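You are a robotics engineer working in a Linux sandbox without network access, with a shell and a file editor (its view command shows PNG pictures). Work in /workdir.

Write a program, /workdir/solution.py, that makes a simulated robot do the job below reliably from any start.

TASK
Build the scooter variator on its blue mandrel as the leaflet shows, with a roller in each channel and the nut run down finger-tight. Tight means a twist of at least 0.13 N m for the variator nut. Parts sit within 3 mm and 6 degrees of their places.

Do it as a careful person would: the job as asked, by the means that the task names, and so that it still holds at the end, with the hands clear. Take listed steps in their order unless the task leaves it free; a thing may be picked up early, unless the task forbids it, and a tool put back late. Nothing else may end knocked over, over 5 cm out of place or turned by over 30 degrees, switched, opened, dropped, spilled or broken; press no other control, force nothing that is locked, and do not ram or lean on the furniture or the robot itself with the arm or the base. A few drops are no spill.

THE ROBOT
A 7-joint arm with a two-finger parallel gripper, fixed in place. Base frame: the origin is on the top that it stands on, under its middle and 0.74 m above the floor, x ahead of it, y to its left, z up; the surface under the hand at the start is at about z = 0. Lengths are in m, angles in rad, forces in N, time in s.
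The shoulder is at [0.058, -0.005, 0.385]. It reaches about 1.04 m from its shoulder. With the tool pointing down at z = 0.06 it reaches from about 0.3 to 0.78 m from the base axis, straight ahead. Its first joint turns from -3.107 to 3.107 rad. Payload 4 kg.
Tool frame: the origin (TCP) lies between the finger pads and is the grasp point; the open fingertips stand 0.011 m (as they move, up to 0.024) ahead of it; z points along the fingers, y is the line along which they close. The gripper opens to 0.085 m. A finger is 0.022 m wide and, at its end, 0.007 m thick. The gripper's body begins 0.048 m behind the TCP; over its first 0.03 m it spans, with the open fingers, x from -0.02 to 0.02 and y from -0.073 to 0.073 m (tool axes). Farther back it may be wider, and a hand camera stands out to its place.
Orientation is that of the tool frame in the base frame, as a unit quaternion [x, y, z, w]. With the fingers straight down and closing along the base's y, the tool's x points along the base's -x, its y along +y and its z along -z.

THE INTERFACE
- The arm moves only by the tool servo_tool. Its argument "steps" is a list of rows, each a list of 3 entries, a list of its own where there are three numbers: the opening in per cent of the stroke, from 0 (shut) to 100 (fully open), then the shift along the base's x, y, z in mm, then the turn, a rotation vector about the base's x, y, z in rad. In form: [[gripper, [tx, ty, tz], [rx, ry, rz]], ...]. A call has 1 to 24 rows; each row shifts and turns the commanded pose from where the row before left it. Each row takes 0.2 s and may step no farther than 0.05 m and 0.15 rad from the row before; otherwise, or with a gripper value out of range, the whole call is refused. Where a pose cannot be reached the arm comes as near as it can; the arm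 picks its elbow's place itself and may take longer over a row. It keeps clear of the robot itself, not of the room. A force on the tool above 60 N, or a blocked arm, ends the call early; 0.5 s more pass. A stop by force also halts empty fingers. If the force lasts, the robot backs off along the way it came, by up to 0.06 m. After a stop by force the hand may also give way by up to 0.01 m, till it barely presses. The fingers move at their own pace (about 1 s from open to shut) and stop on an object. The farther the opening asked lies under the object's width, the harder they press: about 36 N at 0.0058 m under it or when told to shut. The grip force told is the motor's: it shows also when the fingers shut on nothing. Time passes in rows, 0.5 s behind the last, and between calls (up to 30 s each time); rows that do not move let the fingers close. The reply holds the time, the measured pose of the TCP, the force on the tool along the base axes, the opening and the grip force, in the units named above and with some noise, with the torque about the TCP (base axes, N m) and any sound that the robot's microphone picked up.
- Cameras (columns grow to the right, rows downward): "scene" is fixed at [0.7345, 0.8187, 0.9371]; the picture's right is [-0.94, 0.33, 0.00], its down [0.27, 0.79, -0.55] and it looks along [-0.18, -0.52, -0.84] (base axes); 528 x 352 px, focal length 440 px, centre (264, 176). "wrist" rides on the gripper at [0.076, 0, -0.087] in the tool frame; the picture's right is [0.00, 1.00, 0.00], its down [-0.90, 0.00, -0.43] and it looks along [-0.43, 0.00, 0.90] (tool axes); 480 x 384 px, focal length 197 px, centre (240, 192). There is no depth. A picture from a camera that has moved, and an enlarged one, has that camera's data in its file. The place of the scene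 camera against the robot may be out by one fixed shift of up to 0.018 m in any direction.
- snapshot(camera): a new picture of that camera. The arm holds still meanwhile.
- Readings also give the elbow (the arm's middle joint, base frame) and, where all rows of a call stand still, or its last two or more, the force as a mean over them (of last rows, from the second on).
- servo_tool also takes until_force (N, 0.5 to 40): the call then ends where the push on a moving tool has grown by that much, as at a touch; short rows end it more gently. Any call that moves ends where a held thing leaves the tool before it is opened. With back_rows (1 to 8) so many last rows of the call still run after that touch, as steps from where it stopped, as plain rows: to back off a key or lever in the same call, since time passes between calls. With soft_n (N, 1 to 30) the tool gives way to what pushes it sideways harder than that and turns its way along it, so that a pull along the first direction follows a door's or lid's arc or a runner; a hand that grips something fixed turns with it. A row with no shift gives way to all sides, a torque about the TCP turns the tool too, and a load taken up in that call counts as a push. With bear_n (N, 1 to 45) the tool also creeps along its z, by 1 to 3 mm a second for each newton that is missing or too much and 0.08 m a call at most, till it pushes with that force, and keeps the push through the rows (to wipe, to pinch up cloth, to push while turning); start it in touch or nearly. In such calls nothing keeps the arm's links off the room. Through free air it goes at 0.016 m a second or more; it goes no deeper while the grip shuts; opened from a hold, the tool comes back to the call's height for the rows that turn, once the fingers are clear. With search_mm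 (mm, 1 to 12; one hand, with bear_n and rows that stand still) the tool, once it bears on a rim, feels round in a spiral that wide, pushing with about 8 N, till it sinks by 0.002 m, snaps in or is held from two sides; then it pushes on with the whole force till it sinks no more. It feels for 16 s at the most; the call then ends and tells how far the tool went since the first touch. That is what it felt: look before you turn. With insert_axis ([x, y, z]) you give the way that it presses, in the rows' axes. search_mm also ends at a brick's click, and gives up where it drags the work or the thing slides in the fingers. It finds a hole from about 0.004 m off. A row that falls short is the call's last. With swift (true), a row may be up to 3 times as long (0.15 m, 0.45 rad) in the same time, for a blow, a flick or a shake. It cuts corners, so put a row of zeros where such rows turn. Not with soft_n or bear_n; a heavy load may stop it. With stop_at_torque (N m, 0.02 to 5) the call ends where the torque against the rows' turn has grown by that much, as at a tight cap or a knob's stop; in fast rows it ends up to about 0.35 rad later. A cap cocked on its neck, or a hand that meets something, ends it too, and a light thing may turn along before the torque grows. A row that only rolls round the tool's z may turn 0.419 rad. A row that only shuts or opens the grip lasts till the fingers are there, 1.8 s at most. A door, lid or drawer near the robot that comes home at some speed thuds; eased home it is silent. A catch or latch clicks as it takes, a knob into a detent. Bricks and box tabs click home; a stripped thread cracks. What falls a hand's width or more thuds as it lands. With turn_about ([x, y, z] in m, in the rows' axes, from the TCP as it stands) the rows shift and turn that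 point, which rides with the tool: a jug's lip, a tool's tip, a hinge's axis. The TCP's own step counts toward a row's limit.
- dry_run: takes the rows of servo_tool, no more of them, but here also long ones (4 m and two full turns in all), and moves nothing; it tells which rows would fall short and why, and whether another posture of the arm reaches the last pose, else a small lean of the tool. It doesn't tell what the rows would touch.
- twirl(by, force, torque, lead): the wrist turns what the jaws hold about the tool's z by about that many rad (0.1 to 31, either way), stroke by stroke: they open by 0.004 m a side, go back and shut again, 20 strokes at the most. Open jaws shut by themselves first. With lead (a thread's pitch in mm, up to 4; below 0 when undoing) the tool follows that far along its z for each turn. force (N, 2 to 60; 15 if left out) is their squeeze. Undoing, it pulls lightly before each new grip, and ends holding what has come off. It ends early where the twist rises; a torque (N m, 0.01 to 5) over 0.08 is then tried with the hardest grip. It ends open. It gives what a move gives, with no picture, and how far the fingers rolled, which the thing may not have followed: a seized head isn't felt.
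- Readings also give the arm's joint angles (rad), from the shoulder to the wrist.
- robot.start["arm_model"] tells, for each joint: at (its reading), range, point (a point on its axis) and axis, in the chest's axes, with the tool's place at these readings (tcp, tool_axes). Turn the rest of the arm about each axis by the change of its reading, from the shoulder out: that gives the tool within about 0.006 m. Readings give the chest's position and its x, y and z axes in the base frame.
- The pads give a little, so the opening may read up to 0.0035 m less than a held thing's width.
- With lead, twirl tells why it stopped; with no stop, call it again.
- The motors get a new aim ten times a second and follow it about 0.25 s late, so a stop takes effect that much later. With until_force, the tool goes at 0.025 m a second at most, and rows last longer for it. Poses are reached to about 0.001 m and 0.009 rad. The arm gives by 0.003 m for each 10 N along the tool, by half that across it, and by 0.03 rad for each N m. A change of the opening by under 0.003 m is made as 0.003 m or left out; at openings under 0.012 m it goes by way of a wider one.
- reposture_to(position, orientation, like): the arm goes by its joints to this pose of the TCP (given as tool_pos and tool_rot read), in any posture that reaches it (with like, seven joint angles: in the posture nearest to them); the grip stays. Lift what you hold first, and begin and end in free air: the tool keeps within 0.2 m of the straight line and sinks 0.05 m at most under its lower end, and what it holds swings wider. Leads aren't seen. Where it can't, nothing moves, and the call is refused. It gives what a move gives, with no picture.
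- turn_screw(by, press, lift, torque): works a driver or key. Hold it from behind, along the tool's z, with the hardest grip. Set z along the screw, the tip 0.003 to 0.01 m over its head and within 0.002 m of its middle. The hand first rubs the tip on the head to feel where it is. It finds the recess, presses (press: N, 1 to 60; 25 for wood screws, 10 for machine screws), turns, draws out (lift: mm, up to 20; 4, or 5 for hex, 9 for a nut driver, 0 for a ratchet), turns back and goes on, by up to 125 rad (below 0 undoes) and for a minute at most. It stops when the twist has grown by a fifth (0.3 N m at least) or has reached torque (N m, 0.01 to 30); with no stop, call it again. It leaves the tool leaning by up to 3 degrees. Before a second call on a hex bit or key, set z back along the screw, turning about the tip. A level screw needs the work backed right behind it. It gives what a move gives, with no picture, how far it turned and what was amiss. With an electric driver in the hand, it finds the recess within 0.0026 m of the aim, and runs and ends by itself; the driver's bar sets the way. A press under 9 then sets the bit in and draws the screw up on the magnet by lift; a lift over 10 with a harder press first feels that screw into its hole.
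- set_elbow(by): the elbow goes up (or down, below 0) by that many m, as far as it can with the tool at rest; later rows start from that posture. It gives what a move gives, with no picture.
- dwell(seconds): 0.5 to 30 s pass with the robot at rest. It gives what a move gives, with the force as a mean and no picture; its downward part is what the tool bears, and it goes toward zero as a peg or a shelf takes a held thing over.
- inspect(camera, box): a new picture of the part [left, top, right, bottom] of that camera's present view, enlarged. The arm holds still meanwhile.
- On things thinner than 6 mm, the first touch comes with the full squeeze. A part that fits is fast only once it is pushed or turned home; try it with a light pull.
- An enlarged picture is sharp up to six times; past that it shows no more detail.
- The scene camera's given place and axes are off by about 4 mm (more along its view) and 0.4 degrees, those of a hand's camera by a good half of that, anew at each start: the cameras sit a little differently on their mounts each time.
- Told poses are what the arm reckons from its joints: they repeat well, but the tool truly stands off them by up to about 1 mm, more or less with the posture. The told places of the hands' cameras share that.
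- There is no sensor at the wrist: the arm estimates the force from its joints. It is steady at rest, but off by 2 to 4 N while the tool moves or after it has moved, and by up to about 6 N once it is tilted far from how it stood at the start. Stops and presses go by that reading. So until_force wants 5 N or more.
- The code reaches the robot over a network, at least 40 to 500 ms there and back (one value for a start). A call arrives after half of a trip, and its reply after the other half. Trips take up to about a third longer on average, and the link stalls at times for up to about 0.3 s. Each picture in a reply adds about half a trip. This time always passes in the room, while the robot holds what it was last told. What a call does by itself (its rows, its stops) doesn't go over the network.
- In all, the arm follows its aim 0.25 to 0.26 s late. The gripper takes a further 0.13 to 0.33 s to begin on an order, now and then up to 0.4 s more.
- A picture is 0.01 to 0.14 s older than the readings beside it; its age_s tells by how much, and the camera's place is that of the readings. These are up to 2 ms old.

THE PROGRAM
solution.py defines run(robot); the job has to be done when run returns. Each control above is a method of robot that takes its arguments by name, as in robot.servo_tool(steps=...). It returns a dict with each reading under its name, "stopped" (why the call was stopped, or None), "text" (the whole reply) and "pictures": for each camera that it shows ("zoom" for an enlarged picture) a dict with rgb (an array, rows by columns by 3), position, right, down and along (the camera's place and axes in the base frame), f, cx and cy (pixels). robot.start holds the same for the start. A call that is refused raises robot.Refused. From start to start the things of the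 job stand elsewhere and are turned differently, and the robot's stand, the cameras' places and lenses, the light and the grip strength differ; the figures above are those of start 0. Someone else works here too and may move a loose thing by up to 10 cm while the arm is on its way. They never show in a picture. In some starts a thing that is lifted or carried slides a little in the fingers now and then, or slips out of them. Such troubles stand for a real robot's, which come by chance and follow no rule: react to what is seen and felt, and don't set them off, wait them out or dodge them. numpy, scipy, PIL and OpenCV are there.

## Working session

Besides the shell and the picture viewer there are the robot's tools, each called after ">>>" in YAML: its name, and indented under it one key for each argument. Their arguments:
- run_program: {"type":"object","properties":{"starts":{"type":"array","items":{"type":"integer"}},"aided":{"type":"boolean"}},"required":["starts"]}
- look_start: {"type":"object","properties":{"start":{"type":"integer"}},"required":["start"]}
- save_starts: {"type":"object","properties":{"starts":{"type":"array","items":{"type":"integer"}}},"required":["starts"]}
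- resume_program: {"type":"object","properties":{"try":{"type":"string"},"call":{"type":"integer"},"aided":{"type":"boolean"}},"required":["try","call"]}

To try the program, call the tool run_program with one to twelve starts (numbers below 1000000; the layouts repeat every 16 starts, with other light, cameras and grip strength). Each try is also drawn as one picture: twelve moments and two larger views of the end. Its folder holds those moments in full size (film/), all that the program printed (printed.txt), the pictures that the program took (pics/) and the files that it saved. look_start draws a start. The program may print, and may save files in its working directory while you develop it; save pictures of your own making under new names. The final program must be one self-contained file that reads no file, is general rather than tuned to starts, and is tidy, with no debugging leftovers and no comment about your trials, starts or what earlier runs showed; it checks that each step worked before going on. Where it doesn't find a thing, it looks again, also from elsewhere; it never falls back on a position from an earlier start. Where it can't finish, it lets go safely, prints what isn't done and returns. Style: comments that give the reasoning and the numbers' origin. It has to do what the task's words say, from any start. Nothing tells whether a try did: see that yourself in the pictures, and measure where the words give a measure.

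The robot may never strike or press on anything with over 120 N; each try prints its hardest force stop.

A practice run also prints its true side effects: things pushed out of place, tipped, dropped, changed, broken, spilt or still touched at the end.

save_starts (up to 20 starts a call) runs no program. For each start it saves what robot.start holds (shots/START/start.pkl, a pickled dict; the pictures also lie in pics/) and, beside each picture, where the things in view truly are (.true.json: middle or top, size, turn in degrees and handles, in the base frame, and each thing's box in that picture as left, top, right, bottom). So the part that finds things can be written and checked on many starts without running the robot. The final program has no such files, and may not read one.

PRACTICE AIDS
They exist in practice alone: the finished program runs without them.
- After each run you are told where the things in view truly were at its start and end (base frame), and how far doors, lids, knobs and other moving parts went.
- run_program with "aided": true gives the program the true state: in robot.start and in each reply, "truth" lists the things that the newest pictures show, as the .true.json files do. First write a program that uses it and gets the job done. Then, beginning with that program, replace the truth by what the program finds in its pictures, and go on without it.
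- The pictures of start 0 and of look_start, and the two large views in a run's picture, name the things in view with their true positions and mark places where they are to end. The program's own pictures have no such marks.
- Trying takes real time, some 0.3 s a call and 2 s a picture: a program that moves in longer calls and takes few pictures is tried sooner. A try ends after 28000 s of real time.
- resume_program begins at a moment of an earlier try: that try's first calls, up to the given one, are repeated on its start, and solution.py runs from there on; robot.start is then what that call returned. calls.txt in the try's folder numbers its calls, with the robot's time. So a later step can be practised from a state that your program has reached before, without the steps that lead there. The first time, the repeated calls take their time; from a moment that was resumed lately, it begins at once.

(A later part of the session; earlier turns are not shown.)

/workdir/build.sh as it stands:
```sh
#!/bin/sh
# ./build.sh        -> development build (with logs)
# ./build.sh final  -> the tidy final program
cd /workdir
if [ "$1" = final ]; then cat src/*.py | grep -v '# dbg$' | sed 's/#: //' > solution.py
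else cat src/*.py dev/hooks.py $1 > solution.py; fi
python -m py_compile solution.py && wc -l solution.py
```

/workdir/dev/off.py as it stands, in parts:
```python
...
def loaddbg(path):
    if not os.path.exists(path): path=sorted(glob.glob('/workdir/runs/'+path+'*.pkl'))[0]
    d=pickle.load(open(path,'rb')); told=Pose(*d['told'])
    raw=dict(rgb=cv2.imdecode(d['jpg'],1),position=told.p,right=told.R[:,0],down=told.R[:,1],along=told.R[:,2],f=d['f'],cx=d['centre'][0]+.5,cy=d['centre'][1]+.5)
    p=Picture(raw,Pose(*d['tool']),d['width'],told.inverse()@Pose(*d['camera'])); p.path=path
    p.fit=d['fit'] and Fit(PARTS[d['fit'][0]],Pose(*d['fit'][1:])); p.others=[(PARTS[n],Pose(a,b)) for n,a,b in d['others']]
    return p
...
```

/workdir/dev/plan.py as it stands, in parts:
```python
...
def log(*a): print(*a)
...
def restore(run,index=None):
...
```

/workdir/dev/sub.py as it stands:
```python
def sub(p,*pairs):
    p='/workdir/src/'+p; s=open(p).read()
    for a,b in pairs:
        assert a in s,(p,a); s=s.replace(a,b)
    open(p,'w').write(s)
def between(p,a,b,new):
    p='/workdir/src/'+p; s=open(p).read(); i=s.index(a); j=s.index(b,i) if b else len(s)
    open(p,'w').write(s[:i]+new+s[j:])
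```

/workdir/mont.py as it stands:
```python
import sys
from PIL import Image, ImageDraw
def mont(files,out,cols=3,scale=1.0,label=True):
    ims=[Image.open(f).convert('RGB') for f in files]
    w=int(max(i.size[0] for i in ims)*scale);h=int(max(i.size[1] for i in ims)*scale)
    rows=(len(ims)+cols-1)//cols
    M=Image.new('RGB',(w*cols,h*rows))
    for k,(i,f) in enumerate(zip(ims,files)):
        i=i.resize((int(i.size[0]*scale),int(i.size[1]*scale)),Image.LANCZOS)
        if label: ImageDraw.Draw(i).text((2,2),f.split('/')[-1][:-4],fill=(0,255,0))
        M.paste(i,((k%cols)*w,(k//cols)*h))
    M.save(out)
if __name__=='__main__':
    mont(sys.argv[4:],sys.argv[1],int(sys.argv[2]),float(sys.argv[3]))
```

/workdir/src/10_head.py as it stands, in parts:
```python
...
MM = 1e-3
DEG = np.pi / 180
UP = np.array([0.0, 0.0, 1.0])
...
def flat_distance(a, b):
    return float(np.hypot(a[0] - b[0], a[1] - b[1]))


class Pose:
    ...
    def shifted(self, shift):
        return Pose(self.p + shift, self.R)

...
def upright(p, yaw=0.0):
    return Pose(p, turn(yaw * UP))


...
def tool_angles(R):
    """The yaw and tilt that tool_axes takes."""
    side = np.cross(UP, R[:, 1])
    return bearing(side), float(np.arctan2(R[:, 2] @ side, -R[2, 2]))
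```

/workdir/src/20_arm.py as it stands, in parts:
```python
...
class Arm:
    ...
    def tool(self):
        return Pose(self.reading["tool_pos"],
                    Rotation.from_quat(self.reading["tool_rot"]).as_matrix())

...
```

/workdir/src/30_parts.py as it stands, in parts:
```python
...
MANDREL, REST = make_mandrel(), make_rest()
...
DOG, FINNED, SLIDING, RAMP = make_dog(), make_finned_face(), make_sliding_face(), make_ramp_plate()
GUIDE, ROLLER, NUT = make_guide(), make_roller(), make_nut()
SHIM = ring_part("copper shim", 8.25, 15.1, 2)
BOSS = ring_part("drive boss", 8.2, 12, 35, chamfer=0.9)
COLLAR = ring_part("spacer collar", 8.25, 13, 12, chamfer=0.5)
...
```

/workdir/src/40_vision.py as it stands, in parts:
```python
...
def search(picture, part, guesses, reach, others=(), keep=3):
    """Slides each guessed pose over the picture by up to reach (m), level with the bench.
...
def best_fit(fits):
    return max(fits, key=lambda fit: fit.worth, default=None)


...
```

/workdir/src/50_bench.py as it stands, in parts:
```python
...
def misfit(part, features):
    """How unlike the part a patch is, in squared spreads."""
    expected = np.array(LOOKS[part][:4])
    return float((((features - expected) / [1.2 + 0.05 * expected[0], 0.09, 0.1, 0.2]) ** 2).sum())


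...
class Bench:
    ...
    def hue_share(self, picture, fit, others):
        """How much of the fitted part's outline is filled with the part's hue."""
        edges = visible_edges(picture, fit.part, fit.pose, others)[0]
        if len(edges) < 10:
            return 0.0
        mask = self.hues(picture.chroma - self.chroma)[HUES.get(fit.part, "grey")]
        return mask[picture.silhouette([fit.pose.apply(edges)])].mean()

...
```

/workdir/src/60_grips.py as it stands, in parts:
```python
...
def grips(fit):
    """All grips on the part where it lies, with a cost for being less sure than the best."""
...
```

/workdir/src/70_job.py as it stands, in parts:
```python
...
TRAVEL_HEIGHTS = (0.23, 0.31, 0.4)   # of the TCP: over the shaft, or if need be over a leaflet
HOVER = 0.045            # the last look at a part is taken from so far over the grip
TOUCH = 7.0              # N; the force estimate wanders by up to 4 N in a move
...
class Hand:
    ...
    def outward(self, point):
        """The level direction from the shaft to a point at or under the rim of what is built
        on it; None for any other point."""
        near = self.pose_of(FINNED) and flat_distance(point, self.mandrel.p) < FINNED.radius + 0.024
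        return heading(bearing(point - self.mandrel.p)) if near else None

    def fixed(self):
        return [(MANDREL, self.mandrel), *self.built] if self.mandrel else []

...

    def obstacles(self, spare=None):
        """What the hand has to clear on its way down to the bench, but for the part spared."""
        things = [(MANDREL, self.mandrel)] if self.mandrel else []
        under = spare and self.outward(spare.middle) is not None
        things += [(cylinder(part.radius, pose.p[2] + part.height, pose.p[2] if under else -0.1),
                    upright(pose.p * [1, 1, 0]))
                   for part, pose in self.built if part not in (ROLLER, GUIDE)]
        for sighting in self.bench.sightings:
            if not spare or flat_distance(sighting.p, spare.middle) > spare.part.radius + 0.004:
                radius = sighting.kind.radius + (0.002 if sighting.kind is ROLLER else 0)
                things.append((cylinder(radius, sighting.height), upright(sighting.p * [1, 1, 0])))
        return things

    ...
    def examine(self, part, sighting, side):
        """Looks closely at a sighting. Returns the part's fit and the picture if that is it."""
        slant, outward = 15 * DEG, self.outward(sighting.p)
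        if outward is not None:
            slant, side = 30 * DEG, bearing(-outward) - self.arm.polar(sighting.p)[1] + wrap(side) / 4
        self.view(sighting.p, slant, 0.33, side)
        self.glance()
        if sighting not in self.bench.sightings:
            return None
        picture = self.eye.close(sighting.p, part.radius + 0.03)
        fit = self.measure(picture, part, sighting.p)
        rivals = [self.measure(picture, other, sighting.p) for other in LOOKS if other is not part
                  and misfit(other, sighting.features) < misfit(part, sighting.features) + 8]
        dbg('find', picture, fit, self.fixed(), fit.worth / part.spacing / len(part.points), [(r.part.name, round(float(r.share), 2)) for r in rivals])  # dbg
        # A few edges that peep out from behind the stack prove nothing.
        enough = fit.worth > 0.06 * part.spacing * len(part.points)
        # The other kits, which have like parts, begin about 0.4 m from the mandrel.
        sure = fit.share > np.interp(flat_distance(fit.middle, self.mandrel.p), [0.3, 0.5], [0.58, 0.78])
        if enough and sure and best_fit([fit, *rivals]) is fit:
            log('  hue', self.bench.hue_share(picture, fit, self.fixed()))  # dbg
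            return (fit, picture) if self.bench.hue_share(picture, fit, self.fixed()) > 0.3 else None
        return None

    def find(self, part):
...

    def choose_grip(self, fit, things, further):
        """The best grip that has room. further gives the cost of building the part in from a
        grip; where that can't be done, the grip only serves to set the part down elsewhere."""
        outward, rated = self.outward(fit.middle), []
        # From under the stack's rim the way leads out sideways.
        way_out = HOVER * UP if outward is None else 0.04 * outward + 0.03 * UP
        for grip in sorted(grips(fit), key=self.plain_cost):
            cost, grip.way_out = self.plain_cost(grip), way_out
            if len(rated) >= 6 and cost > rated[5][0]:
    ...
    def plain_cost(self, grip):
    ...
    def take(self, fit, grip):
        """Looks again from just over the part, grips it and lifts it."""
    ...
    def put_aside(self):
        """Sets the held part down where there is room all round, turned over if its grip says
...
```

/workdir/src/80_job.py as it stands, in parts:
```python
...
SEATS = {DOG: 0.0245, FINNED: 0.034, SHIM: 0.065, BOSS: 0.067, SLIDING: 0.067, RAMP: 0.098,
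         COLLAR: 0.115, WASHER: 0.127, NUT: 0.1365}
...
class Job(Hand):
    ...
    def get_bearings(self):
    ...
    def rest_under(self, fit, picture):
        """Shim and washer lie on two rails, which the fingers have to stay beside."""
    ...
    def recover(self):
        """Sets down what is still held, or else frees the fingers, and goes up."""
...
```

```bash
cd /workdir && cat src/80_job.py; cat dev/hooks.py dev/plan.py dev/sub.py resume.sh
```

```text
# ---------------------------------------------------------------------------------------------
# The job
# ---------------------------------------------------------------------------------------------

# How high over the bench each part's underside sits when it is built in: the mandrel's shoulder
# and then the parts' lengths. The sliding face goes round the boss.
SEATS = {DOG: 0.0245, FINNED: 0.034, SHIM: 0.065, BOSS: 0.067, SLIDING: 0.067, RAMP: 0.098,
         COLLAR: 0.115, WASHER: 0.127, NUT: 0.1365}
NUT_TRAVEL = 0.007       # from the start of the thread, where the nut comes to rest, to the washer
# In the sliding face's frame: a roller at the inner end of its channel, and a guide on its post.
ROLLER_SEAT = Pose([0.0277, 0.0075, 0.021], turn([np.pi / 2, 0, 0]))
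GUIDE_SEAT = Pose([0.04715, 0, 0.0269])
ON_SHAFT = (0.0005, 0.0005, 0.0003, 0.002, 0.002, 0.05)      # spreads of a fit
THREAD_PITCH = 1.25      # mm; from the turns that it takes to the washer
NUT_TORQUE = 0.25        # N m; about twice the 0.13 that is asked for


class Job(Hand):

    def find_mandrel(self):
        """Looks for the blue plate, first where the scene camera is aimed."""
        scene = told_camera(self.arm.robot.start["pictures"]["scene"])
        azimuth = self.arm.polar(scene.p - scene.R[:, 2] * scene.p[2] / scene.R[2, 2])[1]
        for swing in (0, 0.4, -0.4, -0.8, 0.8, 0.2, -0.2, -1.2, 1.2):
            R = tool_axes(azimuth + swing, 12 * DEG)
            tool = Pose(self.arm.at_polar(0.46, azimuth + swing, 0.52) - R @ CAMERA_AT, R)
            if not self.within_reach(tool):
                continue
            with suppress(Setback):
                self.travel(tool)
            picture, cell = self.eye.wide(), 0.002
            self.bench.chroma = BENCH_CHROMA
            self.bench.learn_colour([picture], (0.2, 0.12, 0.08))
            origin = picture.camera.p[:2] - 250 * cell
            colour = picture.on_grid(picture.chroma - self.bench.chroma, origin, cell, 500, 0.009)
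            labels, count = ndimage.label(ndimage.binary_closing(Bench.hues(colour)["blue"], iterations=6))
            fits = []
            for label in range(1, count + 1):
                cells = np.argwhere(labels == label)[:, ::-1].astype(np.float32)
                if 0.005 < len(cells) * cell ** 2 < 0.014:         # the plate covers 0.011 m^2
                    guess = upright([*(origin + np.array(cv2.minAreaRect(cells)[0]) * cell), 0])
                    if picture.shows(drum(guess.p, 0.05, 0.03)).all():
                        fits += [refine([picture], MANDREL, pose, (0.01, 0.01, 0.01, 0.01, 0.01, 1))
                                 for pose in search(picture, MANDREL, spun(MANDREL, guess), 0.015)]
            fit = best_fit(fits)
            dbg('mandrel', picture, fit, (), len(fits))  # dbg
            if fit and fit.share > SURE:
                return upright(fit.pose.p * [1, 1, 0], fit.pose.yaw)
        raise GiveUp("the mandrel wasn't found")

    def map_bench(self, pictures):
        self.bench.sightings = []
        for picture in pictures:
            picture.camera = picture.told @ self.eye.mount
            self.bench.sight(picture, self.bodies())
        self.bench.chart(pictures, self.bodies())

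    def calibrate_camera(self):
        """Looks at the mandrel with the hand turned every way, from near and far."""
        azimuth, pictures, fits = self.arm.polar(self.mandrel.p)[1], [], []
        aim = self.mandrel.p + MANDREL.middle
        for swing, tilt, distance in ((0, 25, 0.27), (70, 25, 0.35), (140, 0, 0.28), (100, 0, 0.22),
                                      (0, 0, 0.35), (0, -15, 0.22), (-100, 0, 0.22), (-140, 0, 0.28),
                                      (-70, 25, 0.35), (0, 10, 0.23)):
            R = tool_axes(azimuth + swing * DEG, tilt * DEG)
            tool = Pose(aim - R @ (CAMERA_AT + distance * self.eye.told.R[:, 2]), R)
            if self.crowding(tool, STROKE, self.obstacles()) > 0 or not self.within_reach(tool):
                continue
            with suppress(Setback):
                self.travel(tool)
            picture = self.eye.close(aim, 0.085)
            fit = best_fit([refine([picture], MANDREL, pose, (0.01, 0.01, 0.01, 0.01, 0.01, 0.1))
                            for pose in search(picture, MANDREL, [self.mandrel], 0.02)])
            dbg('calib', picture, fit, (), '')  # dbg
            if fit and fit.share > SURE:
                pictures.append(picture)
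                fits.append(fit)
        if len(fits) < 4:
            raise GiveUp("the mandrel can't be made out")
        self.eye.mount, self.mandrel = calibrate(pictures, fits)
        log('mount', self.eye.mount.p / MM, Rotation.from_matrix(self.eye.mount.R).as_rotvec() / MM, 'mandrel', self.mandrel.p / MM, self.mandrel.yaw / DEG, len(fits))  # dbg

    def get_bearings(self):
        self.mandrel = self.find_mandrel()
        pictures = self.sweep(self.arm.polar(self.mandrel.p)[1], 55 * DEG)
        self.bench.learn_colour(pictures, (0.08, 0.08))
        self.map_bench(pictures)
        self.calibrate_camera()
        self.map_bench(pictures)
        dbg_map(self)  # dbg

    def follow_turn(self, pictures):
        """The sliding face and the ramp plate turn freely on the shaft: measures how they stand."""
        centre = self.mandrel.p
        for part in filter(self.pose_of, (RAMP, SLIDING)):
            others = [(other, pose) for other, pose in self.fixed() if other is not part]
            covered = others + ([(self.held.part, self.arm.tool @ self.held.pose)] if self.held else [])
            yaws, spread = self.pose_of(part).yaw + np.arange(-6, 6.1, 1.5) * DEG, ON_SHAFT
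            if part is RAMP and self.pose_of(GUIDE):     # guides cover its notches and tie it on
                yaws, spread = [self.pose_of(SLIDING).yaw], (*ON_SHAFT[:5], 0.002)
            at = [*centre[:2], self.mandrel.p[2] + SEATS[part]]
            fit = best_fit([refine(pictures, part, upright(at, yaw), spread, covered, (4, 3, 2))
                            for yaw in yaws])
            dbg('turn', pictures[-1], fit, covered, wrap(fit.pose.yaw - self.pose_of(part).yaw) / DEG, (fit.pose.p - self.mandrel.p) / MM)  # dbg
            if fit.share > SURE:
                centre = fit.pose.p
                self.built = [*others[1:], (part, upright(centre, fit.pose.yaw))]

    def leaflet_yaw(self):
        """The leaflet's view from above has one post over the middle of the plate's far side."""
        across = self.mandrel.R[:, 1]
        return bearing(across * np.sign(across @ (self.mandrel.p - self.arm.shoulder)))

    def seats(self, part):
        """The poses in which the part may be built in next."""
        if part in (ROLLER, GUIDE):
            angles = range(30, 360, 60) if part is ROLLER else range(0, 360, 120)
            seats = [self.pose_of(SLIDING) @ upright([0, 0, 0], angle * DEG)
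                     @ (ROLLER_SEAT if part is ROLLER else GUIDE_SEAT) for angle in angles]
            return [seat for seat in seats if all(flat_distance(seat.p, pose.p) > 0.015
                                                  for other, pose in self.built if other is part)]
        if part is SLIDING:
            yaws = self.leaflet_yaw() + np.arange(3) * 120 * DEG
        elif part is RAMP:
            yaws = self.pose_of(SLIDING).yaw + np.arange(3) * 120 * DEG
        else:
            yaws = self.mandrel.yaw + np.arange(11, 360, 30) * DEG
        # Washer and nut have only 1 mm of play, about the arm's own error. So the shaft's place is
        # taken from the ramp plate, as last seen from where the hand is now.
        axis = (self.pose_of(RAMP) or self.mandrel).p
        return [upright([*axis[:2], self.mandrel.p[2] + SEATS[part]], yaw) for yaw in yaws]

    def placings(self, part, held, width):
        """For a part held so: (cost, its seat, the tool's pose to let go in), best first."""
        options = []
        for seat in self.seats(part):
            if part is ROLLER:
                # The fingers are too wide for the channel: they stop 1.5 mm over its ribs and as
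                # far from the hub, and the roller drops in.
                outward, tools = seat.R[:, 0], []
                tips = seat.apply(part.middle) + 0.0028 * outward + 0.0025 * UP
                for swing in (0, np.pi):
                    tool = fingertips_at(tips, seat.yaw + swing, 0.0, width)
                    off = (tips - (tool @ held).apply(part.middle)) * [1, 1, 0]
                    tools.append(tool.shifted(off - min(off @ outward, 0.001) * outward))
            else:
                tools = [seat @ held.inverse()]
            for tool in tools:
                points, fall = self.mandrel.local(tool.apply(hand_points(width))), 0.0
                points = points[np.hypot(points[:, 0], points[:, 1]) < 0.02]
                # The palm must not come down on the shaft; the part slides the rest of the way.
                while len(points) and MANDREL.distance(points + fall * UP).min() < 0.0012:
                    fall += 0.002
                tool = tool.shifted((fall + 0.002 * (fall > 0)) * UP)
                cost = self.crowding(tool, width + 0.005, []) + self.awkwardness(tool) + 10 * fall
                if part in (ROLLER, GUIDE) and fall or self.arm.posture(tool.shifted(0.1 * UP)) is None:
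                    cost = np.inf
                options.append((cost, seat, tool))
        return sorted(options, key=lambda option: option[0])

    def fetch(self, part):
        """Ends holding the part so that it can be built in."""
        for _ in range(5):
            sighting, fit, picture = self.find(part)
            things = self.obstacles(spare=fit) + self.rest_under(fit, picture)
            pose = righted(part, fit.pose)

            def further(grip):
                held = grip.tool.inverse() @ pose
                if part is NUT and abs(tool_angles(grip.tool.R)[1]) > 1 * DEG:
                    return np.inf        # it is run down by turning about the tool's own axis
                # In the fingers, a guide shows its place better from the slot's side.
                blind = part is GUIDE and held.R[0, 0] < 0
                return self.placings(part, held, grip.width)[0][0] + 0.6 * blind

            grip = self.choose_grip(fit, things, further)
            if not grip:
                sighting.setbacks += 2
                raise Setback("there is no room for the fingers")
            self.take(fit, grip)
            if grip.turn_over is None:
                return
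            self.put_aside()
        raise Setback("it doesn't come to lie right")

    def rest_under(self, fit, picture):
        """Shim and washer lie on two rails, which the fingers have to stay beside."""
        if fit.part not in (SHIM, WASHER) or fit.pose.p[2] < REST_HEIGHT / 2:
            return []
        cover = [(fit.part, fit.pose)]
        guesses = spun(REST, upright(fit.pose.p * [1, 1, 0]))
        rest = best_fit([refine([picture], REST, pose, ON_BENCH, cover)
                         for pose in search(picture, REST, guesses, 0.003, cover)])
        dbg('rest', picture, rest, cover, rest.pose.yaw / DEG)  # dbg
        return [(REST, rest.pose)]

    def put_in(self):
        """Lowers the held part into its place. Returns that place."""
        part = self.held.part
        _, seat, tool = self.placings(part, self.held.pose, self.grip.width)[0]
        entry = seat.p[2] + 0.015 if part in (ROLLER, GUIDE) else self.mandrel.p[2] + MANDREL.height

        def at_height(tool, z):
            return tool.shifted(UP * (z - (tool @ self.held.pose).p[2]))

        self.travel(at_height(tool, entry + 0.012))
        for attempt in range(5):
            picture, here = self.look_in_hand(), self.arm.aim
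            if self.pose_of(SLIDING):
                self.follow_turn([picture, self.eye.close(self.mandrel.p + 0.1 * UP, 0.06)])
            _, seat, tool = min(
                self.placings(part, self.held.pose, self.grip.width), key=lambda option: (
                    np.linalg.norm(option[2].R - here.R) + 100 * flat_distance(option[2].p, here.p)))
            # From the third try on the aim goes round by the arm's own error, about 1 mm.
            tool = tool.shifted(0.001 * heading(attempt * 2.5) * (attempt > 1))
            force = TOUCH if part is NUT else min(10 + 3 * attempt, 20) + 5 * (part is GUIDE)
            self.go(at_height(tool, entry + 0.005))
            if (part is GUIDE and not self.pose_of(GUIDE)
                    and self.lower(at_height(tool, entry - 0.0055), force) < 0.0015):
                # Once on its post, the first guide turns the sliding face to match the notch.
                lag = wrap(self.pose_of(RAMP).yaw - self.pose_of(SLIDING).yaw, RAMP.period)
                tool = tool.turned(lag * UP, self.mandrel.p)
                self.go(at_height(tool, entry - 0.0065))
            # What can be led all the way is pressed on its seat; the arm gives 2 mm at 7 N.
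            press = 0.002 * ((tool @ self.held.pose).p[2] < seat.p[2] + 1e-4)
            left = self.lower(tool.shifted(-press * UP), force) - press
            log('  reached', ((self.arm.tool @ self.held.pose).p[2] - seat.p[2]) / MM, 'over seat; left', left / MM)  # dbg
            if left < 0.002 + 0.002 * (part is NUT):
                if part is GUIDE:
                    self.turn_back(tool)
                return seat
            self.go(at_height(self.arm.aim, entry + 0.012), step=0.01)
        raise Setback("it won't go into its place")

    def turn_back(self, tool):
        """Each touch turns the sliding face a little. The seated guide leads it back."""
        post = bearing((tool @ self.held.pose).p - self.pose_of(SLIDING).p)
        drift = wrap(post - self.leaflet_yaw(), SLIDING.period)
        log('  drift', drift / DEG)  # dbg
        if abs(drift) > 1.2 * DEG:       # a millimetre at the post; less is lost in the play
            self.go(tool.turned(-drift * UP, self.mandrel.p))

    def back_off(self):
        """Straight up till the fingertips are over the shaft."""
        self.rise(MANDREL.height + 0.045, step=0.015)

    def check(self, part, seat):
        """Looks for the part in its seat, from aslant, where height shows, and if need be from a
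        second side. A roller or guide may be in any free seat. Returns its pose if it is there."""
        middle, small = seat.apply(part.middle), part in (ROLLER, GUIDE)
        side = seat.yaw + np.pi - self.arm.polar(middle)[1] if small else 0.0
        spread = (0.001, 0.001, 0.002, 0.05, 0.05, 0.05) if small else (0.0005, 0.0005, 0.003, 0.01, 0.01, 0.1)
        for swing in (0, 1.2, -1.2):
            try:
                self.view(middle, (20 if part is ROLLER else 35) * DEG, 0.24, side + swing)
            except Setback:
                continue
            picture, fits = self.eye.close(middle, part.radius + 0.02), []
            if small:
                self.follow_turn([picture, self.eye.close(self.mandrel.p + 0.1 * UP, 0.06)])
            for place in self.seats(part) if small else [seat]:
                lifts = [0] if part is ROLLER else np.arange(-3, 21, 1.5)
                guesses = [place.shifted(UP * lift * MM) for lift in lifts]
                if not small:
                    guesses = [turned for guess in guesses for turned in spun(part, guess)]
                fits += [(refine([picture], part, guess, spread, self.fixed()), place)
                         for guess in search(picture, part, guesses, 0.001, self.fixed())]
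            if fits: dbg('check', picture, max(fits, key=lambda pair: pair[0].worth)[0], self.fixed(), np.array([self.bench.hue_share(picture, f, self.fixed()) for f, _ in fits][:3]))  # dbg
            # An empty channel has edges much like a roller's, and a hub like the shim's, but not
            # their hue. The thin shim fills about a third of its outline with it.
            fits = [(fit, place) for fit, place in fits if fit.share > SURE
                    and self.bench.hue_share(picture, fit, self.fixed()) > 0.15]
            if fits:
                fit, place = max(fits, key=lambda pair: pair[0].worth)
                log('  off', (fit.middle - place.apply(part.middle)) / MM, fit.pose.yaw / DEG)  # dbg
                if np.linalg.norm(fit.middle - place.apply(part.middle)) < 0.003:
                    return upright(place.p, fit.pose.yaw) if part in (SLIDING, RAMP) else place
        return None

    def recover(self):
        """Sets down what is still held, or else frees the fingers, and goes up."""
        for _ in range(3):
            with suppress(Setback):
                if self.held and self.holding():
                    self.back_off()
                    self.put_aside()
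                elif self.held:
                    # The first place to look for what has slipped out is right below.
                    self.left_at = self.arm.tool.p * [1, 1, 0]
                    if flat_distance(self.left_at, self.mandrel.p) > 0.07:
                        self.bench.add(Sighting(self.left_at, np.array(LOOKS[self.held.part][:4]), 1e-3))
                    self.held = None
                if not self.arm.opening:
                    self.arm.set_width(max(self.arm.width + 0.006, 0.02))
                self.back_off()
                return self.arm.set_width(STROKE)
        raise GiveUp("the arm can't get clear")

    def build_in(self, part):
        self.left_at = None
        for attempt in range(7):
            log('==', part.name, attempt, 't', self.arm.reading['time'])  # dbg
            try:
                self.fetch(part)
                seat = self.put_in()
                self.let_go()
            except Setback as setback:
                print(f"{part.name}: {setback}")
                log('SETBACK', setback, 'at', self.arm.tool.p / MM)  # dbg
                # What slips out over the mandrel may well have fallen into its place.
                here, seat = self.arm.tool.p, None
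                if self.held and not self.holding() and flat_distance(here, self.mandrel.p) < 0.07:
                    seat = min(self.seats(part), key=lambda seat: flat_distance(seat.p, here))
            self.recover()
            place = seat and self.check(part, seat)
            if place:
                return self.built.append((part, place))
        raise GiveUp(f"the {part.name} couldn't be built in")

    def run_nut_down(self):
        """Turns the nut till the twist has risen to the torque in two goes in a row, and makes
        sure that this was on the washer."""
        start = self.built.pop()[1]
        home, left = start.shifted(-NUT_TRAVEL * UP), NUT_TRAVEL
        width = GRIP_WIDTHS[NUT] * MM + 0.008
        for _ in range(3):
            with suppress(Setback):
                self.arm.set_width(width)
                tight, yaw = 0, self.arm.polar(home.p)[1]
                tips = home.p + FINGER_FLOORS[NUT][0] * MM * UP
                self.travel(fingertips_at(tips + 0.03 * UP, yaw, 0.0, width))
                for _ in range(8):
                    yaw = tool_angles(self.arm.aim.R)[0]
                    if self.lower(fingertips_at(tips + left * UP, yaw, 0.0, width)) > 0.002:
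                        raise Setback("the fingers met something")
                    reply = self.arm.call("twirl", by=15.0, force=15.0, torque=NUT_TORQUE, lead=THREAD_PITCH)
                    log('twirl', reply['time'], np.array(reply['tool_pos']) / MM, reply['fingers rolled'], reply['stopped'])  # dbg
                    left = max(left - reply["fingers rolled"] / (2 * np.pi) * THREAD_PITCH * MM, 0)
                    tight = tight + 1 if "torque asked" in (reply["stopped"] or "") else 0
                    if tight == 2:
                        break
            self.recover()
            if tight == 2 and self.check(NUT, home):
                return self.built.append((NUT, home))
        raise GiveUp("the nut doesn't go down tight")

    def stand_clear(self):
        """Ends with empty fingers, high over the bench."""
        with suppress(Setback, GiveUp):
            if self.mandrel:
                self.recover()
            self.rise(TRAVEL_HEIGHTS[1])


ORDER = [DOG, FINNED, SHIM, BOSS, SLIDING, *[ROLLER] * 6, RAMP, *[GUIDE] * 3, COLLAR, WASHER, NUT]


def run(robot):
    job, steps = Job(robot), [f"fit the {part.name}" for part in ORDER] + ["run the nut down"]
    try:
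        job.get_bearings()
        for part in ORDER:
            job.build_in(part)
            steps.pop(0)
        job.run_nut_down()
        print("The variator is built and its nut is tight.")
    except GiveUp as reason:
        print(f"Not finished, as {reason}. Still to do: {', '.join(steps)}.")
    job.stand_clear()


# ---- development hooks ----
import time as _time
_N = [0]
def _fmt(x):
    if isinstance(x, np.ndarray): return '[' + ' '.join('%.1f' % v if abs(v) >= 1 or v == 0 else '%.2f' % v for v in x.ravel()) + ']'
    if isinstance(x, (float, np.floating)): return '%.3g' % x if abs(x) < 100 else '%.0f' % x
    return str(x)
def log(*a):
    with open('log.txt', 'a') as f: f.write(' '.join(_fmt(x) for x in a) + '\n')
def dbg(tag, pic, fit, others, *extra):
    import pickle
    _N[0] += 1
    name = 'd%03d_%s_%s' % (_N[0], tag, fit.part.name.split()[0] if fit else 'none')
    im = pic.rgb.astype(np.uint8).copy()
    if fit:
        P, T = visible_edges(pic, fit.part, fit.pose, others)
        if len(P):
            px, n = edge_normals(pic, fit.pose, P, T); o, su = match_edges(pic, px, n, 3)
            for u, a, b in zip(px, o, su):
                cv2.circle(im, (int(round(u[0])), int(round(u[1]))), 1, (0, 255, 0) if b > 0.5 and abs(a) < 1.6 else (255, 0, 255), -1)
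    cv2.imwrite(name + '.jpg', im[..., ::-1])
    pickle.dump(dict(jpg=cv2.imencode('.png', pic.rgb.astype(np.uint8))[1], told=(pic.told.p, pic.told.R), camera=(pic.camera.p, pic.camera.R), tool=(pic.tool.p, pic.tool.R), f=pic.f, centre=pic.centre, width=pic.width,
                     fit=fit and (fit.part.name, fit.pose.p, fit.pose.R), others=[(p.name, w.p, w.R) for p, w in others]), open(name + '.pkl', 'wb'))
    log(' ', name, *((fit.share, 'at', fit.middle / MM) if fit else ()), *extra)
def dbg_map(job):
    B = job.bench
    im = cv2.applyColorMap((np.sqrt(B.heights / WALL) * 255).astype(np.uint8), cv2.COLORMAP_JET)
    im = cv2.resize(im, None, fx=2, fy=2, interpolation=cv2.INTER_NEAREST)
    for x in B.sightings: cv2.circle(im, tuple(np.round((x.p[:2] - B.ORIGIN) / B.CELL * 2).astype(int).tolist()), int(x.kind.radius / B.CELL * 2), (255, 255, 255), 1)
    cv2.imwrite('map.png', im[::-1][60:760, 250:880])
    log('sightings', [(s.kind.name.split()[0], int(s.p[0] / MM), int(s.p[1] / MM)) for s in B.sightings])
import pickle as _pk, zlib as _zl, io as _io
_CALLS = [0]
_call0 = Arm.call
def _call(self, control, **a):
    _CALLS[0] += 1
    return _call0(self, control, **a)
Arm.call = _call
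_PARTS = {p.name: p for p in LOOKS}
def _plain(p): return (p.p, p.R)
_build0 = Job.build_in
def _build(self, part):
    B = self.bench
    st = dict(calls=_CALLS[0], n=_N[0], opening=self.arm.opening, mandrel=_plain(self.mandrel), built=[(p.name, _plain(w)) for p, w in self.built],
              mount=_plain(self.eye.mount), told=_plain(self.eye.told), raw={k: self.eye.raw[k] for k in ('f', 'cx', 'cy')}, chroma=B.chroma,
              gaps=[g.astype(np.float16) for g in B.gaps], sightings=[s.__dict__ for s in B.sightings])
    open('state_%02d.bin' % len(self.built), 'wb').write(_zl.compress(_pk.dumps(st)))
    log('STATE', len(self.built), 'call', _CALLS[0])
    return _build0(self, part)
Job.build_in = _build
def _resume(path):
    st = _pk.loads(_zl.decompress(open(path, 'rb').read()))
    def eye_init(self, arm):
        self.arm, self.raw, self.told, self.mount = arm, dict(st['raw'], rgb=np.zeros((384, 480, 3))), Pose(*st['told']), Pose(*st['mount'])
    Eye.__init__ = eye_init
    def bearings(self):
        _CALLS[0] = st['calls']; _N[0] = st['n']
        self.arm.opening, self.mandrel = st['opening'], Pose(*st['mandrel'])
        self.built = [(_PARTS[n], Pose(*w)) for n, w in st['built']]
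        B = self.bench; B.chroma = st['chroma']; B.gaps = [g.astype(np.float32) for g in st['gaps']]
        for d in st['sightings']:
            s = Sighting(0, 0, 0); s.__dict__.update(d); B.sightings.append(s)
    Job.get_bearings = bearings
    del ORDER[:len(st['built'])]
"replays the grip planner offline"
from off import *
import zlib,collections
def log(*a): print(*a)
def dbg(*a): pass
import builtins; builtins.log=log; builtins.dbg=dbg
class Fake:
    class Refused(Exception): pass
    def __init__(s,n): s.start=pickle.load(open(f'/workdir/shots/{n%16}/start.pkl','rb'))
    def dry_run(s,**k): return {}
def restore(run,index=None):
    files=sorted(glob.glob(f'/workdir/runs/{run}/state_*.bin')); f=files[-1] if index is None else f'/workdir/runs/{run}/state_{index:02d}.bin'
    st=pickle.loads(zlib.decompress(open(f,'rb').read()))
    J=Job(Fake(int(run.split('start')[1])))
    J.mandrel=Pose(*st['mandrel']); J.built=[(PARTS[n],Pose(*w)) for n,w in st['built']]
    B=J.bench; B.chroma=st['chroma']; B.gaps=[g.astype(np.float32) for g in st['gaps']]
    B.heights=Bench.LEVELS[np.minimum((B.gaps[0]<=0).sum(0),len(Bench.LEVELS)-1)]
    for d in st['sightings']:
        s=Sighting(0,0,0); s.__dict__.update(d); B.sightings.append(s)
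    return J
def why(J,fit,verbose=False):
    things=J.obstacles(spare=fit); C=collections.Counter(); ok=[]
    for g in grips(fit):
        pts=g.tool.apply(hand_points(g.width+0.006)); yaw,tilt=tool_angles(g.tool.R)
        r=None
        if pts[:,2].min()<0: r='floor'
        elif J.arm.posture(g.tool) is None: r='posture'
        else:
            for part,pose in things:
                if part.distance(pose.local(pts)).min()<0.0005: r='%s(%.0f,%.0f)'%(part.name,pose.p[0]/MM,pose.p[1]/MM); break
            if not r and J.bench.gap(pts,leaning=True)<=0.002: r='map'
            if not r and not J.arm.overhead(g.tool,TRAVEL_HEIGHTS[0]): r='overhead'
        C[(round(wrap(yaw-J.arm.polar(g.tool.p)[1])/DEG),r or 'OK')]+=1
        if not r: ok.append((round(wrap(yaw-J.arm.polar(g.tool.p)[1])/DEG),round(tilt/DEG)))
    for k,v in sorted(C.items()): print('   ',k,v)
    print('   ok',ok)
if __name__=='__main__':
    for a in sys.argv[1:]:
        run,d,*i=a.split('/'); J=restore(run,int(i[0]) if i else None); p=loaddbg(run+'/'+d); print(a,p.fit.part.name,p.fit.middle,J.arm.polar(p.fit.middle)); why(J,p.fit)
def sub(p,*pairs):
    p='/workdir/src/'+p; s=open(p).read()
    for a,b in pairs:
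        assert a in s,(p,a); s=s.replace(a,b)
    open(p,'w').write(s)
def between(p,a,b,new):
    p='/workdir/src/'+p; s=open(p).read(); i=s.index(a); j=s.index(b,i) if b else len(s)
    open(p,'w').write(s[:i]+new+s[j:])
#!/bin/sh
# ./resume.sh RUN INDEX [extra.py] -> dev build that goes on from that state; prints the call number
cd /workdir
cat src/*.py dev/hooks.py $3 > solution.py
printf "_resume('/workdir/runs/%s/state_%02d.bin')\n" $1 $2 >> solution.py
python -m py_compile solution.py && grep "^STATE $2 " runs/$1/log.txt
```

```bash
cd /workdir/dev && cat > ed.py <<'EOF'
from sub import *
sub('70_job.py',("""        if enough and sure and best_fit([fit, *rivals]) is fit:
            log('  hue', self.bench.hue_share(picture, fit, self.fixed()))  # dbg
            return (fit, picture) if self.bench.hue_share(picture, fit, self.fixed()) > 0.3 else None
        return None
""","""        # From above, glare bleaches the polished shim.
        coloured = part is SHIM or self.bench.hue_share(picture, fit, self.fixed()) > 0.3
        log('  hue', self.bench.hue_share(picture, fit, self.fixed()))  # dbg
        if enough and sure and coloured and best_fit([fit, *rivals]) is fit:
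            return fit, picture
        return None
"""))
EOF
python ed.py && cd .. && ./build.sh && cat dev/off.py && cd dev && python plan.py 019_start12/d046 019_start13/d067 2>&1 | tail -40
```

```text
2004 solution.py
"offline helpers"
import sys,glob,json,os,time
src=''.join(open(f).read() for f in sorted(glob.glob('/workdir/src/*.py')))
exec(compile(src,'solution','exec'))
from PIL import Image
np.set_printoptions(precision=4,suppress=True,linewidth=200)
NOM=Pose(CAMERA_AT,np.column_stack([[0,1,0],[-np.cos(CAMERA_DIP),0,-np.sin(CAMERA_DIP)],[-np.sin(CAMERA_DIP),0,np.cos(CAMERA_DIP)]]))
def loadpic(path,width=0.085,mount=Pose(np.zeros(3))):
    path=path.replace('.png','')
    j=json.load(open(path+'.json')); d={k:(np.array(v) if isinstance(v,list) else v) for k,v in j.items()}
    d['rgb']=np.array(Image.open(path+'.png').convert('RGB'))
    cam=Pose(d['position'],np.column_stack([d['right'],d['down'],d['along']]))
    p=Picture(d,cam@NOM.inverse(),width,mount); p.path=path; return p
def overlay(pic,part,pose,others=(),s=1,text=''):
    im=cv2.resize(pic.rgb.astype(np.uint8),None,fx=s,fy=s,interpolation=cv2.INTER_CUBIC)
    if pose is not None:
        P,T=visible_edges(pic,part,pose,others)
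        if len(P):
            px,n=edge_normals(pic,pose,P,T); o,su=match_edges(pic,px,n,3)
            for u,a,b in zip((px+0.5)*s-0.5,o,su):
                cv2.circle(im,(int(round(u[0])),int(round(u[1]))),1 if s>1 else 0,(0,255,0) if b>0.5 and abs(a)<1.6 else (255,0,255),-1)
    cv2.putText(im,text,(3,14),0,0.5,(255,255,255),1)
    return im
def sheet(ims,out='/workdir/pics/a.png',cols=4,scale=1):
    ims=list(ims)
    while len(ims)%cols: ims.append(ims[0]*0)
    M=np.vstack([np.hstack(ims[i:i+cols]) for i in range(0,len(ims),cols)])
    if scale!=1: M=cv2.resize(M,None,fx=scale,fy=scale,interpolation=cv2.INTER_AREA)
    Image.fromarray(M).save(out)
def truth(s):
    T={}
    for c in ('scene','wrist'):
        for t in json.load(open(f'/workdir/shots/{s%16}/pics/000_{c}.true.json'))['things']: T[(t['name'],tuple(t['centre']))]=t
    return list(T.values())
import pickle
PARTS={p.name:p for p in (MANDREL,REST,*LOOKS)}
def loaddbg(path):
    if not os.path.exists(path): path=sorted(glob.glob('/workdir/runs/'+path+'*.pkl'))[0]
    d=pickle.load(open(path,'rb')); told=Pose(*d['told'])
    raw=dict(rgb=cv2.imdecode(d['jpg'],1),position=told.p,right=told.R[:,0],down=told.R[:,1],along=told.R[:,2],f=d['f'],cx=d['centre'][0]+.5,cy=d['centre'][1]+.5)
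    p=Picture(raw,Pose(*d['tool']),d['width'],told.inverse()@Pose(*d['camera'])); p.path=path
    p.fit=d['fit'] and Fit(PARTS[d['fit'][0]],Pose(*d['fit'][1:])); p.others=[(PARTS[n],Pose(a,b)) for n,a,b in d['others']]
    return p
def crop(pic,point,half,s,items=(),text=''):
    "enlarged crop round a 3D point with (part,pose) edges drawn"
    c=pic.project(point); A=np.array([[s,0,half*s-c[0]*s],[0,s,half*s-c[1]*s]])
    im=cv2.warpAffine(pic.rgb.astype(np.uint8),A,(int(2*half*s),)*2,flags=cv2.INTER_CUBIC)
    for k,(part,pose) in enumerate(items):
        P=pose.apply(visible_edges(pic,part,pose)[0]) if isinstance(part,Part) else pose.apply(part)
        for u in (pic.project(P)-c+half)*s: cv2.circle(im,(int(round(u[0])),int(round(u[1]))),1,[(0,255,0),(0,255,255),(255,0,255)][k%3],-1)
    cv2.putText(im,text,(3,14),0,0.5,(255,255,255),1)
    return im
    (81, 'mandrel(294,600)') 3
    (81, 'obstacle(294,600)') 42
    (81, 'obstacle(383,561)') 2
    (82, 'floor') 1
    (82, 'map') 3
    (82, 'obstacle(294,600)') 2
    (82, 'obstacle(383,561)') 3
    (93, 'mandrel(294,600)') 4
    (94, 'mandrel(294,600)') 24
    (95, 'mandrel(294,600)') 13
    (95, 'obstacle(294,600)') 1
    (96, 'OK') 1
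    (96, 'mandrel(294,600)') 1
    (96, 'obstacle(294,600)') 18
    (96, 'posture') 14
    (97, 'posture') 8
    (108, 'mandrel(294,600)') 2
    (109, 'mandrel(294,600)') 26
    (110, 'mandrel(294,600)') 16
    (111, 'mandrel(294,600)') 2
    (111, 'obstacle(294,600)') 4
    (111, 'posture') 30
    (112, 'posture') 4
    (124, 'mandrel(294,600)') 26
    (125, 'mandrel(294,600)') 12
    (125, 'obstacle(294,600)') 4
    (125, 'posture') 4
    (126, 'obstacle(294,600)') 2
    (126, 'posture') 36
    (139, 'mandrel(294,600)') 22
    (140, 'mandrel(294,600)') 20
    (140, 'posture') 10
    (141, 'posture') 32
    (154, 'mandrel(294,600)') 14
    (155, 'mandrel(294,600)') 26
    (155, 'posture') 32
    (156, 'posture') 12
    (170, 'mandrel(294,600)') 28
    (170, 'posture') 56
   ok [(-84, -30), (96, 30)]
```

```bash
cd /workdir/dev && cat > plan2.py <<'EOF'
from plan import *
for a in sys.argv[1:]:
    run,d,*i=a.split('/'); p=loaddbg(run+'/'+d)
    for idx in ([int(i[0])] if i else [None,0]):
        J=restore(run,idx); t=time.time()
        g=J.choose_grip(p.fit,J.obstacles(spare=p.fit),lambda g:0.0)
        print(a,idx,p.fit.part.name,p.fit.middle,'dist',round(flat_distance(p.fit.middle,J.mandrel.p)/MM),'->',g and (g.turn_over,np.round(np.array(tool_angles(g.tool.R))/DEG),g.opening),round(time.time()-t,1))
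EOF
python plan2.py 019_start12/d046 019_start13/d067; cd ..; python mont.py pics/a.png 2 1 runs/019_start12/d046*.jpg runs/019_start13/d067*.jpg runs/019_start12/map.png runs/019_start13/map.png 2>&1 | tail -2
```

```text
019_start12/d046 None roller [0.3579 0.5996 0.0102] dist 81 -> None 1.5
  grip cost 2.2524321934049487 yaw/tilt -25.21096348120851 -10.000000000000002 open 0.027 turn None r 0.673213686599887
019_start12/d046 0 roller [0.3579 0.5996 0.0102] dist 81 -> (None, array([ 38., -10.]), 0.027) 0.8
019_start13/d067 None roller [0.3542 0.61   0.0102] dist 61 -> None 1.4
  grip cost 2.540026769352796 yaw/tilt 80.25203237565775 9.999999999999998 open 0.027 turn None r 0.676626131921845
019_start13/d067 0 roller [0.3542 0.61   0.0102] dist 61 -> (None, array([144.,  10.]), 0.027) 0.3
```

View /workdir/pics/a.png

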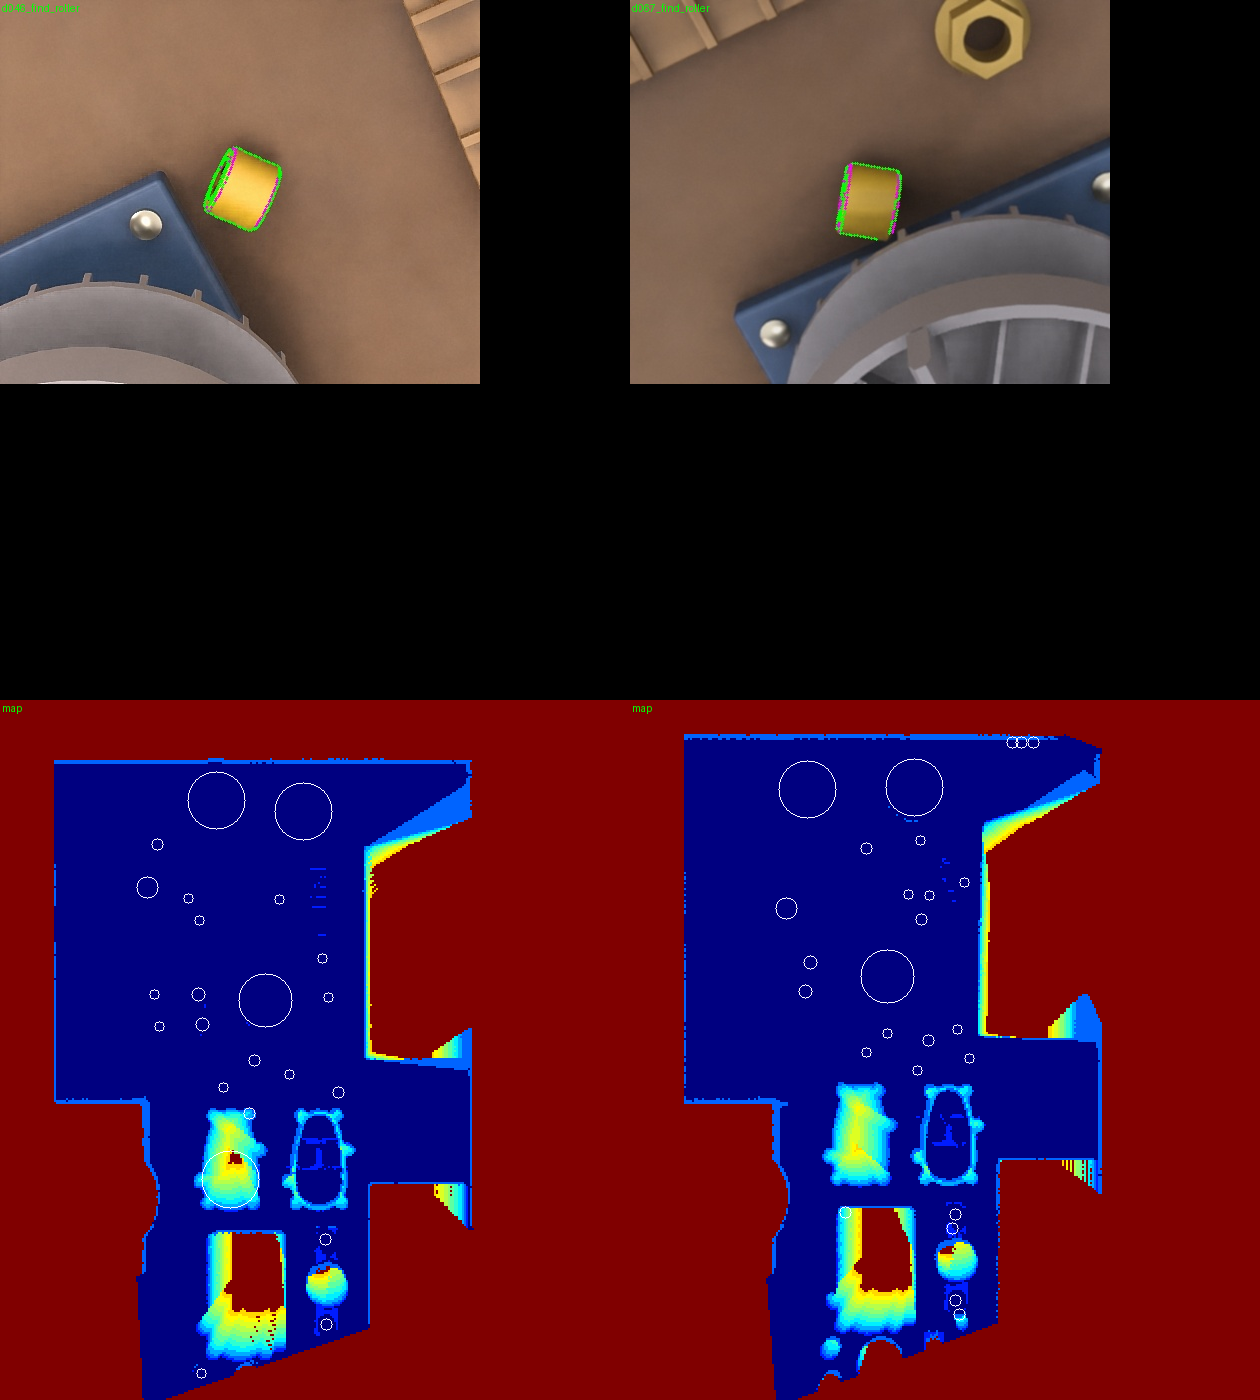

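```bash
cd /workdir && python - <<'EOF'
import glob,re,numpy as np
seen={}
for f in sorted(glob.glob('runs/01[89]_start*/log.txt')):
    s=int(f.split('start')[1].split('/')[0]); t=open(f).read()
    m=re.search(r'mandrel \[(\S+) (\S+) ',t); g=re.search(r'^sightings (.*)$',t,re.M)
    if m and g:
        M=np.array([float(m[1]),float(m[2])]); S=eval(g[1])
        seen[s]=sorted((round(np.hypot(x-M[0],y-M[1])),n) for n,x,y in S if np.hypot(x-M[0],y-M[1])<135)
for s in sorted(seen): print(s,seen[s])
EOF
```

```text
0 [(91, 'slide'), (111, 'roller'), (120, 'roller'), (123, 'drive'), (125, 'nut')]
1 [(81, 'roller'), (106, 'drive'), (115, 'roller'), (130, 'starter')]
2 [(94, 'slide'), (97, 'roller'), (104, 'roller'), (113, 'drive'), (114, 'drive'), (118, 'roller')]
3 [(58, 'slide'), (76, 'roller'), (90, 'roller'), (97, 'roller'), (116, 'drive'), (125, 'nut')]
4 [(74, 'roller'), (88, 'roller'), (92, 'roller'), (111, 'starter'), (118, 'drive')]
5 [(84, 'roller'), (90, 'roller'), (104, 'starter'), (106, 'roller'), (109, 'roller')]
6 [(84, 'roller'), (91, 'roller'), (113, 'roller'), (120, 'roller')]
7 [(65, 'slide'), (84, 'roller'), (118, 'roller')]
8 [(83, 'slide'), (88, 'starter'), (123, 'roller')]
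10 [(96, 'spacer'), (97, 'roller'), (112, 'roller'), (120, 'ramp'), (122, 'roller'), (123, 'roller')]
11 [(96, 'roller'), (97, 'roller'), (110, 'roller'), (122, 'roller'), (132, 'starter')]
12 [(80, 'roller'), (97, 'roller'), (129, 'roller')]
13 [(62, 'roller'), (96, 'nut'), (104, 'roller'), (105, 'drive')]
15 [(99, 'roller'), (106, 'roller'), (115, 'starter')]
```

```bash
cd /workdir/dev && cat > ed.py <<'EOF'
from sub import *
sub('70_job.py',
('''    def obstacles(self, spare=None):
        """What the hand has to clear on its way down to the bench, but for the part spared."""
        things = [(MANDREL, self.mandrel)] if self.mandrel else []
        under = spare and self.outward(spare.middle) is not None
''','''    def obstacles(self, spare=None, under=False):
        """What the hand has to clear on its way down to the bench, but for the part spared.
        under leaves free the room below the stack, for a hand that comes from the side."""
        things = [(MANDREL, self.mandrel)] if self.mandrel else []
'''))
between('70_job.py','    def choose_grip(','            if grip.turn_over is None:\n                onward','''    def choose_grip(self, fit, further, rest=()):
        """The best grip that has room. further gives the cost of building the part in from a
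        grip; where that can't be done, the grip only serves to set the part down elsewhere."""
        outward, ways, rated = self.outward(fit.middle), [], []
        if outward is None or flat_distance(fit.middle, self.mandrel.p) > STACK + fit.part.radius:
            ways.append((HOVER * UP, [0], [*self.obstacles(fit), *rest]))
        if outward is not None:      # from under the stack's rim the way leads out sideways
            ways.append((0.04 * outward + 0.03 * UP, np.linspace(0, 1, 5),
                         [*self.obstacles(fit, under=True), *rest]))
        for grip in sorted(grips(fit), key=self.plain_cost):
            cost, crowding = self.plain_cost(grip), np.inf
            if len(rated) >= 6 and cost > rated[5][0]:
                break
            if self.crowding(grip.tool, grip.width, ways[-1][2]) == np.inf:
                continue
            for (way, stations, things), play in itertools.product(ways, (0.012, 0.006)):
                tight = 0.5 * (play < 0.01) + max(
                    self.crowding(grip.tool.shifted(way * k), grip.width + play, things)
                    for k in stations)
                if tight < crowding:
                    crowding, grip.opening, grip.way_out = tight, grip.width + play, way
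            if crowding == np.inf:
                continue
''')
sub('70_job.py',
("flat_distance(point, self.mandrel.p) < FINNED.radius + 0.024","flat_distance(point, self.mandrel.p) < STACK + 0.025"),
("HOVER = 0.045 ","STACK = 0.061            # the radius of the built variator, with 3 mm to spare\nHOVER = 0.045 "))
sub('80_job.py',
("""            things = self.obstacles(spare=fit) + self.rest_under(fit, picture)
""",""),
("self.choose_grip(fit, things, further)","self.choose_grip(fit, further, self.rest_under(fit, picture))"),
('''    def follow_turn(self''','''    def make_room(self):
        """The stack will overhang the plate: small parts that it would box in are moved first."""
        stack = [(part, upright(self.mandrel.p + SEATS[part] * UP)) for part in (FINNED, SLIDING, RAMP)]
        for sighting in self.bench.sightings[:]:
            if flat_distance(sighting.p, self.mandrel.p) > STACK + 0.045:
                continue
            kinds = [part for part in (ROLLER, GUIDE, BOSS, COLLAR, NUT) if misfit(part, sighting.features) < 16]
            with suppress(Setback):
                fit = next((found[0] for part in sorted(kinds, key=partial(misfit, features=sighting.features))
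                            if (found := self.examine(part, sighting, 0.0))), None)
                if not fit:
                    continue
                self.built = stack
                later = self.choose_grip(fit, lambda grip: 0.0)
                self.built = []
                log('ROOM', fit.part.name, flat_distance(fit.middle, self.mandrel.p) / MM, later and later.turn_over)  # dbg
                if not later or later.turn_over == 0:
                    grip = self.choose_grip(fit, lambda grip: 0.0)
                    if grip:
                        self.take(fit, grip)
                        self.put_aside()
            self.recover()

    def follow_turn(self'''),
("        job.get_bearings()\n","        job.get_bearings()\n        job.make_room()\n"))
EOF
python ed.py && sed -i 's/J.choose_grip(p.fit,J.obstacles(spare=p.fit),lambda g:0.0)/J.choose_grip(p.fit,lambda g:0.0)/' plan2.py && python plan2.py 019_start12/d046 019_start13/d067
```

```text
  grip cost 2.2524321934049487 yaw/tilt -25.21096348120851 -10.000000000000002 open 0.027 turn None r 0.673213686599887
019_start12/d046 None roller [0.3579 0.5996 0.0102] dist 81 -> (None, array([ 38., -10.]), 0.027) 1.2
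  grip cost 2.2524321934049487 yaw/tilt -25.21096348120851 -10.000000000000002 open 0.027 turn None r 0.673213686599887
019_start12/d046 0 roller [0.3579 0.5996 0.0102] dist 81 -> (None, array([ 38., -10.]), 0.027) 0.8
019_start13/d067 None roller [0.3542 0.61   0.0102] dist 61 -> None 1.5
  grip cost 2.540026769352796 yaw/tilt 80.25203237565775 9.999999999999998 open 0.027 turn None r 0.676626131921845
019_start13/d067 0 roller [0.3542 0.61   0.0102] dist 61 -> (None, array([144.,  10.]), 0.027) 0.3
```

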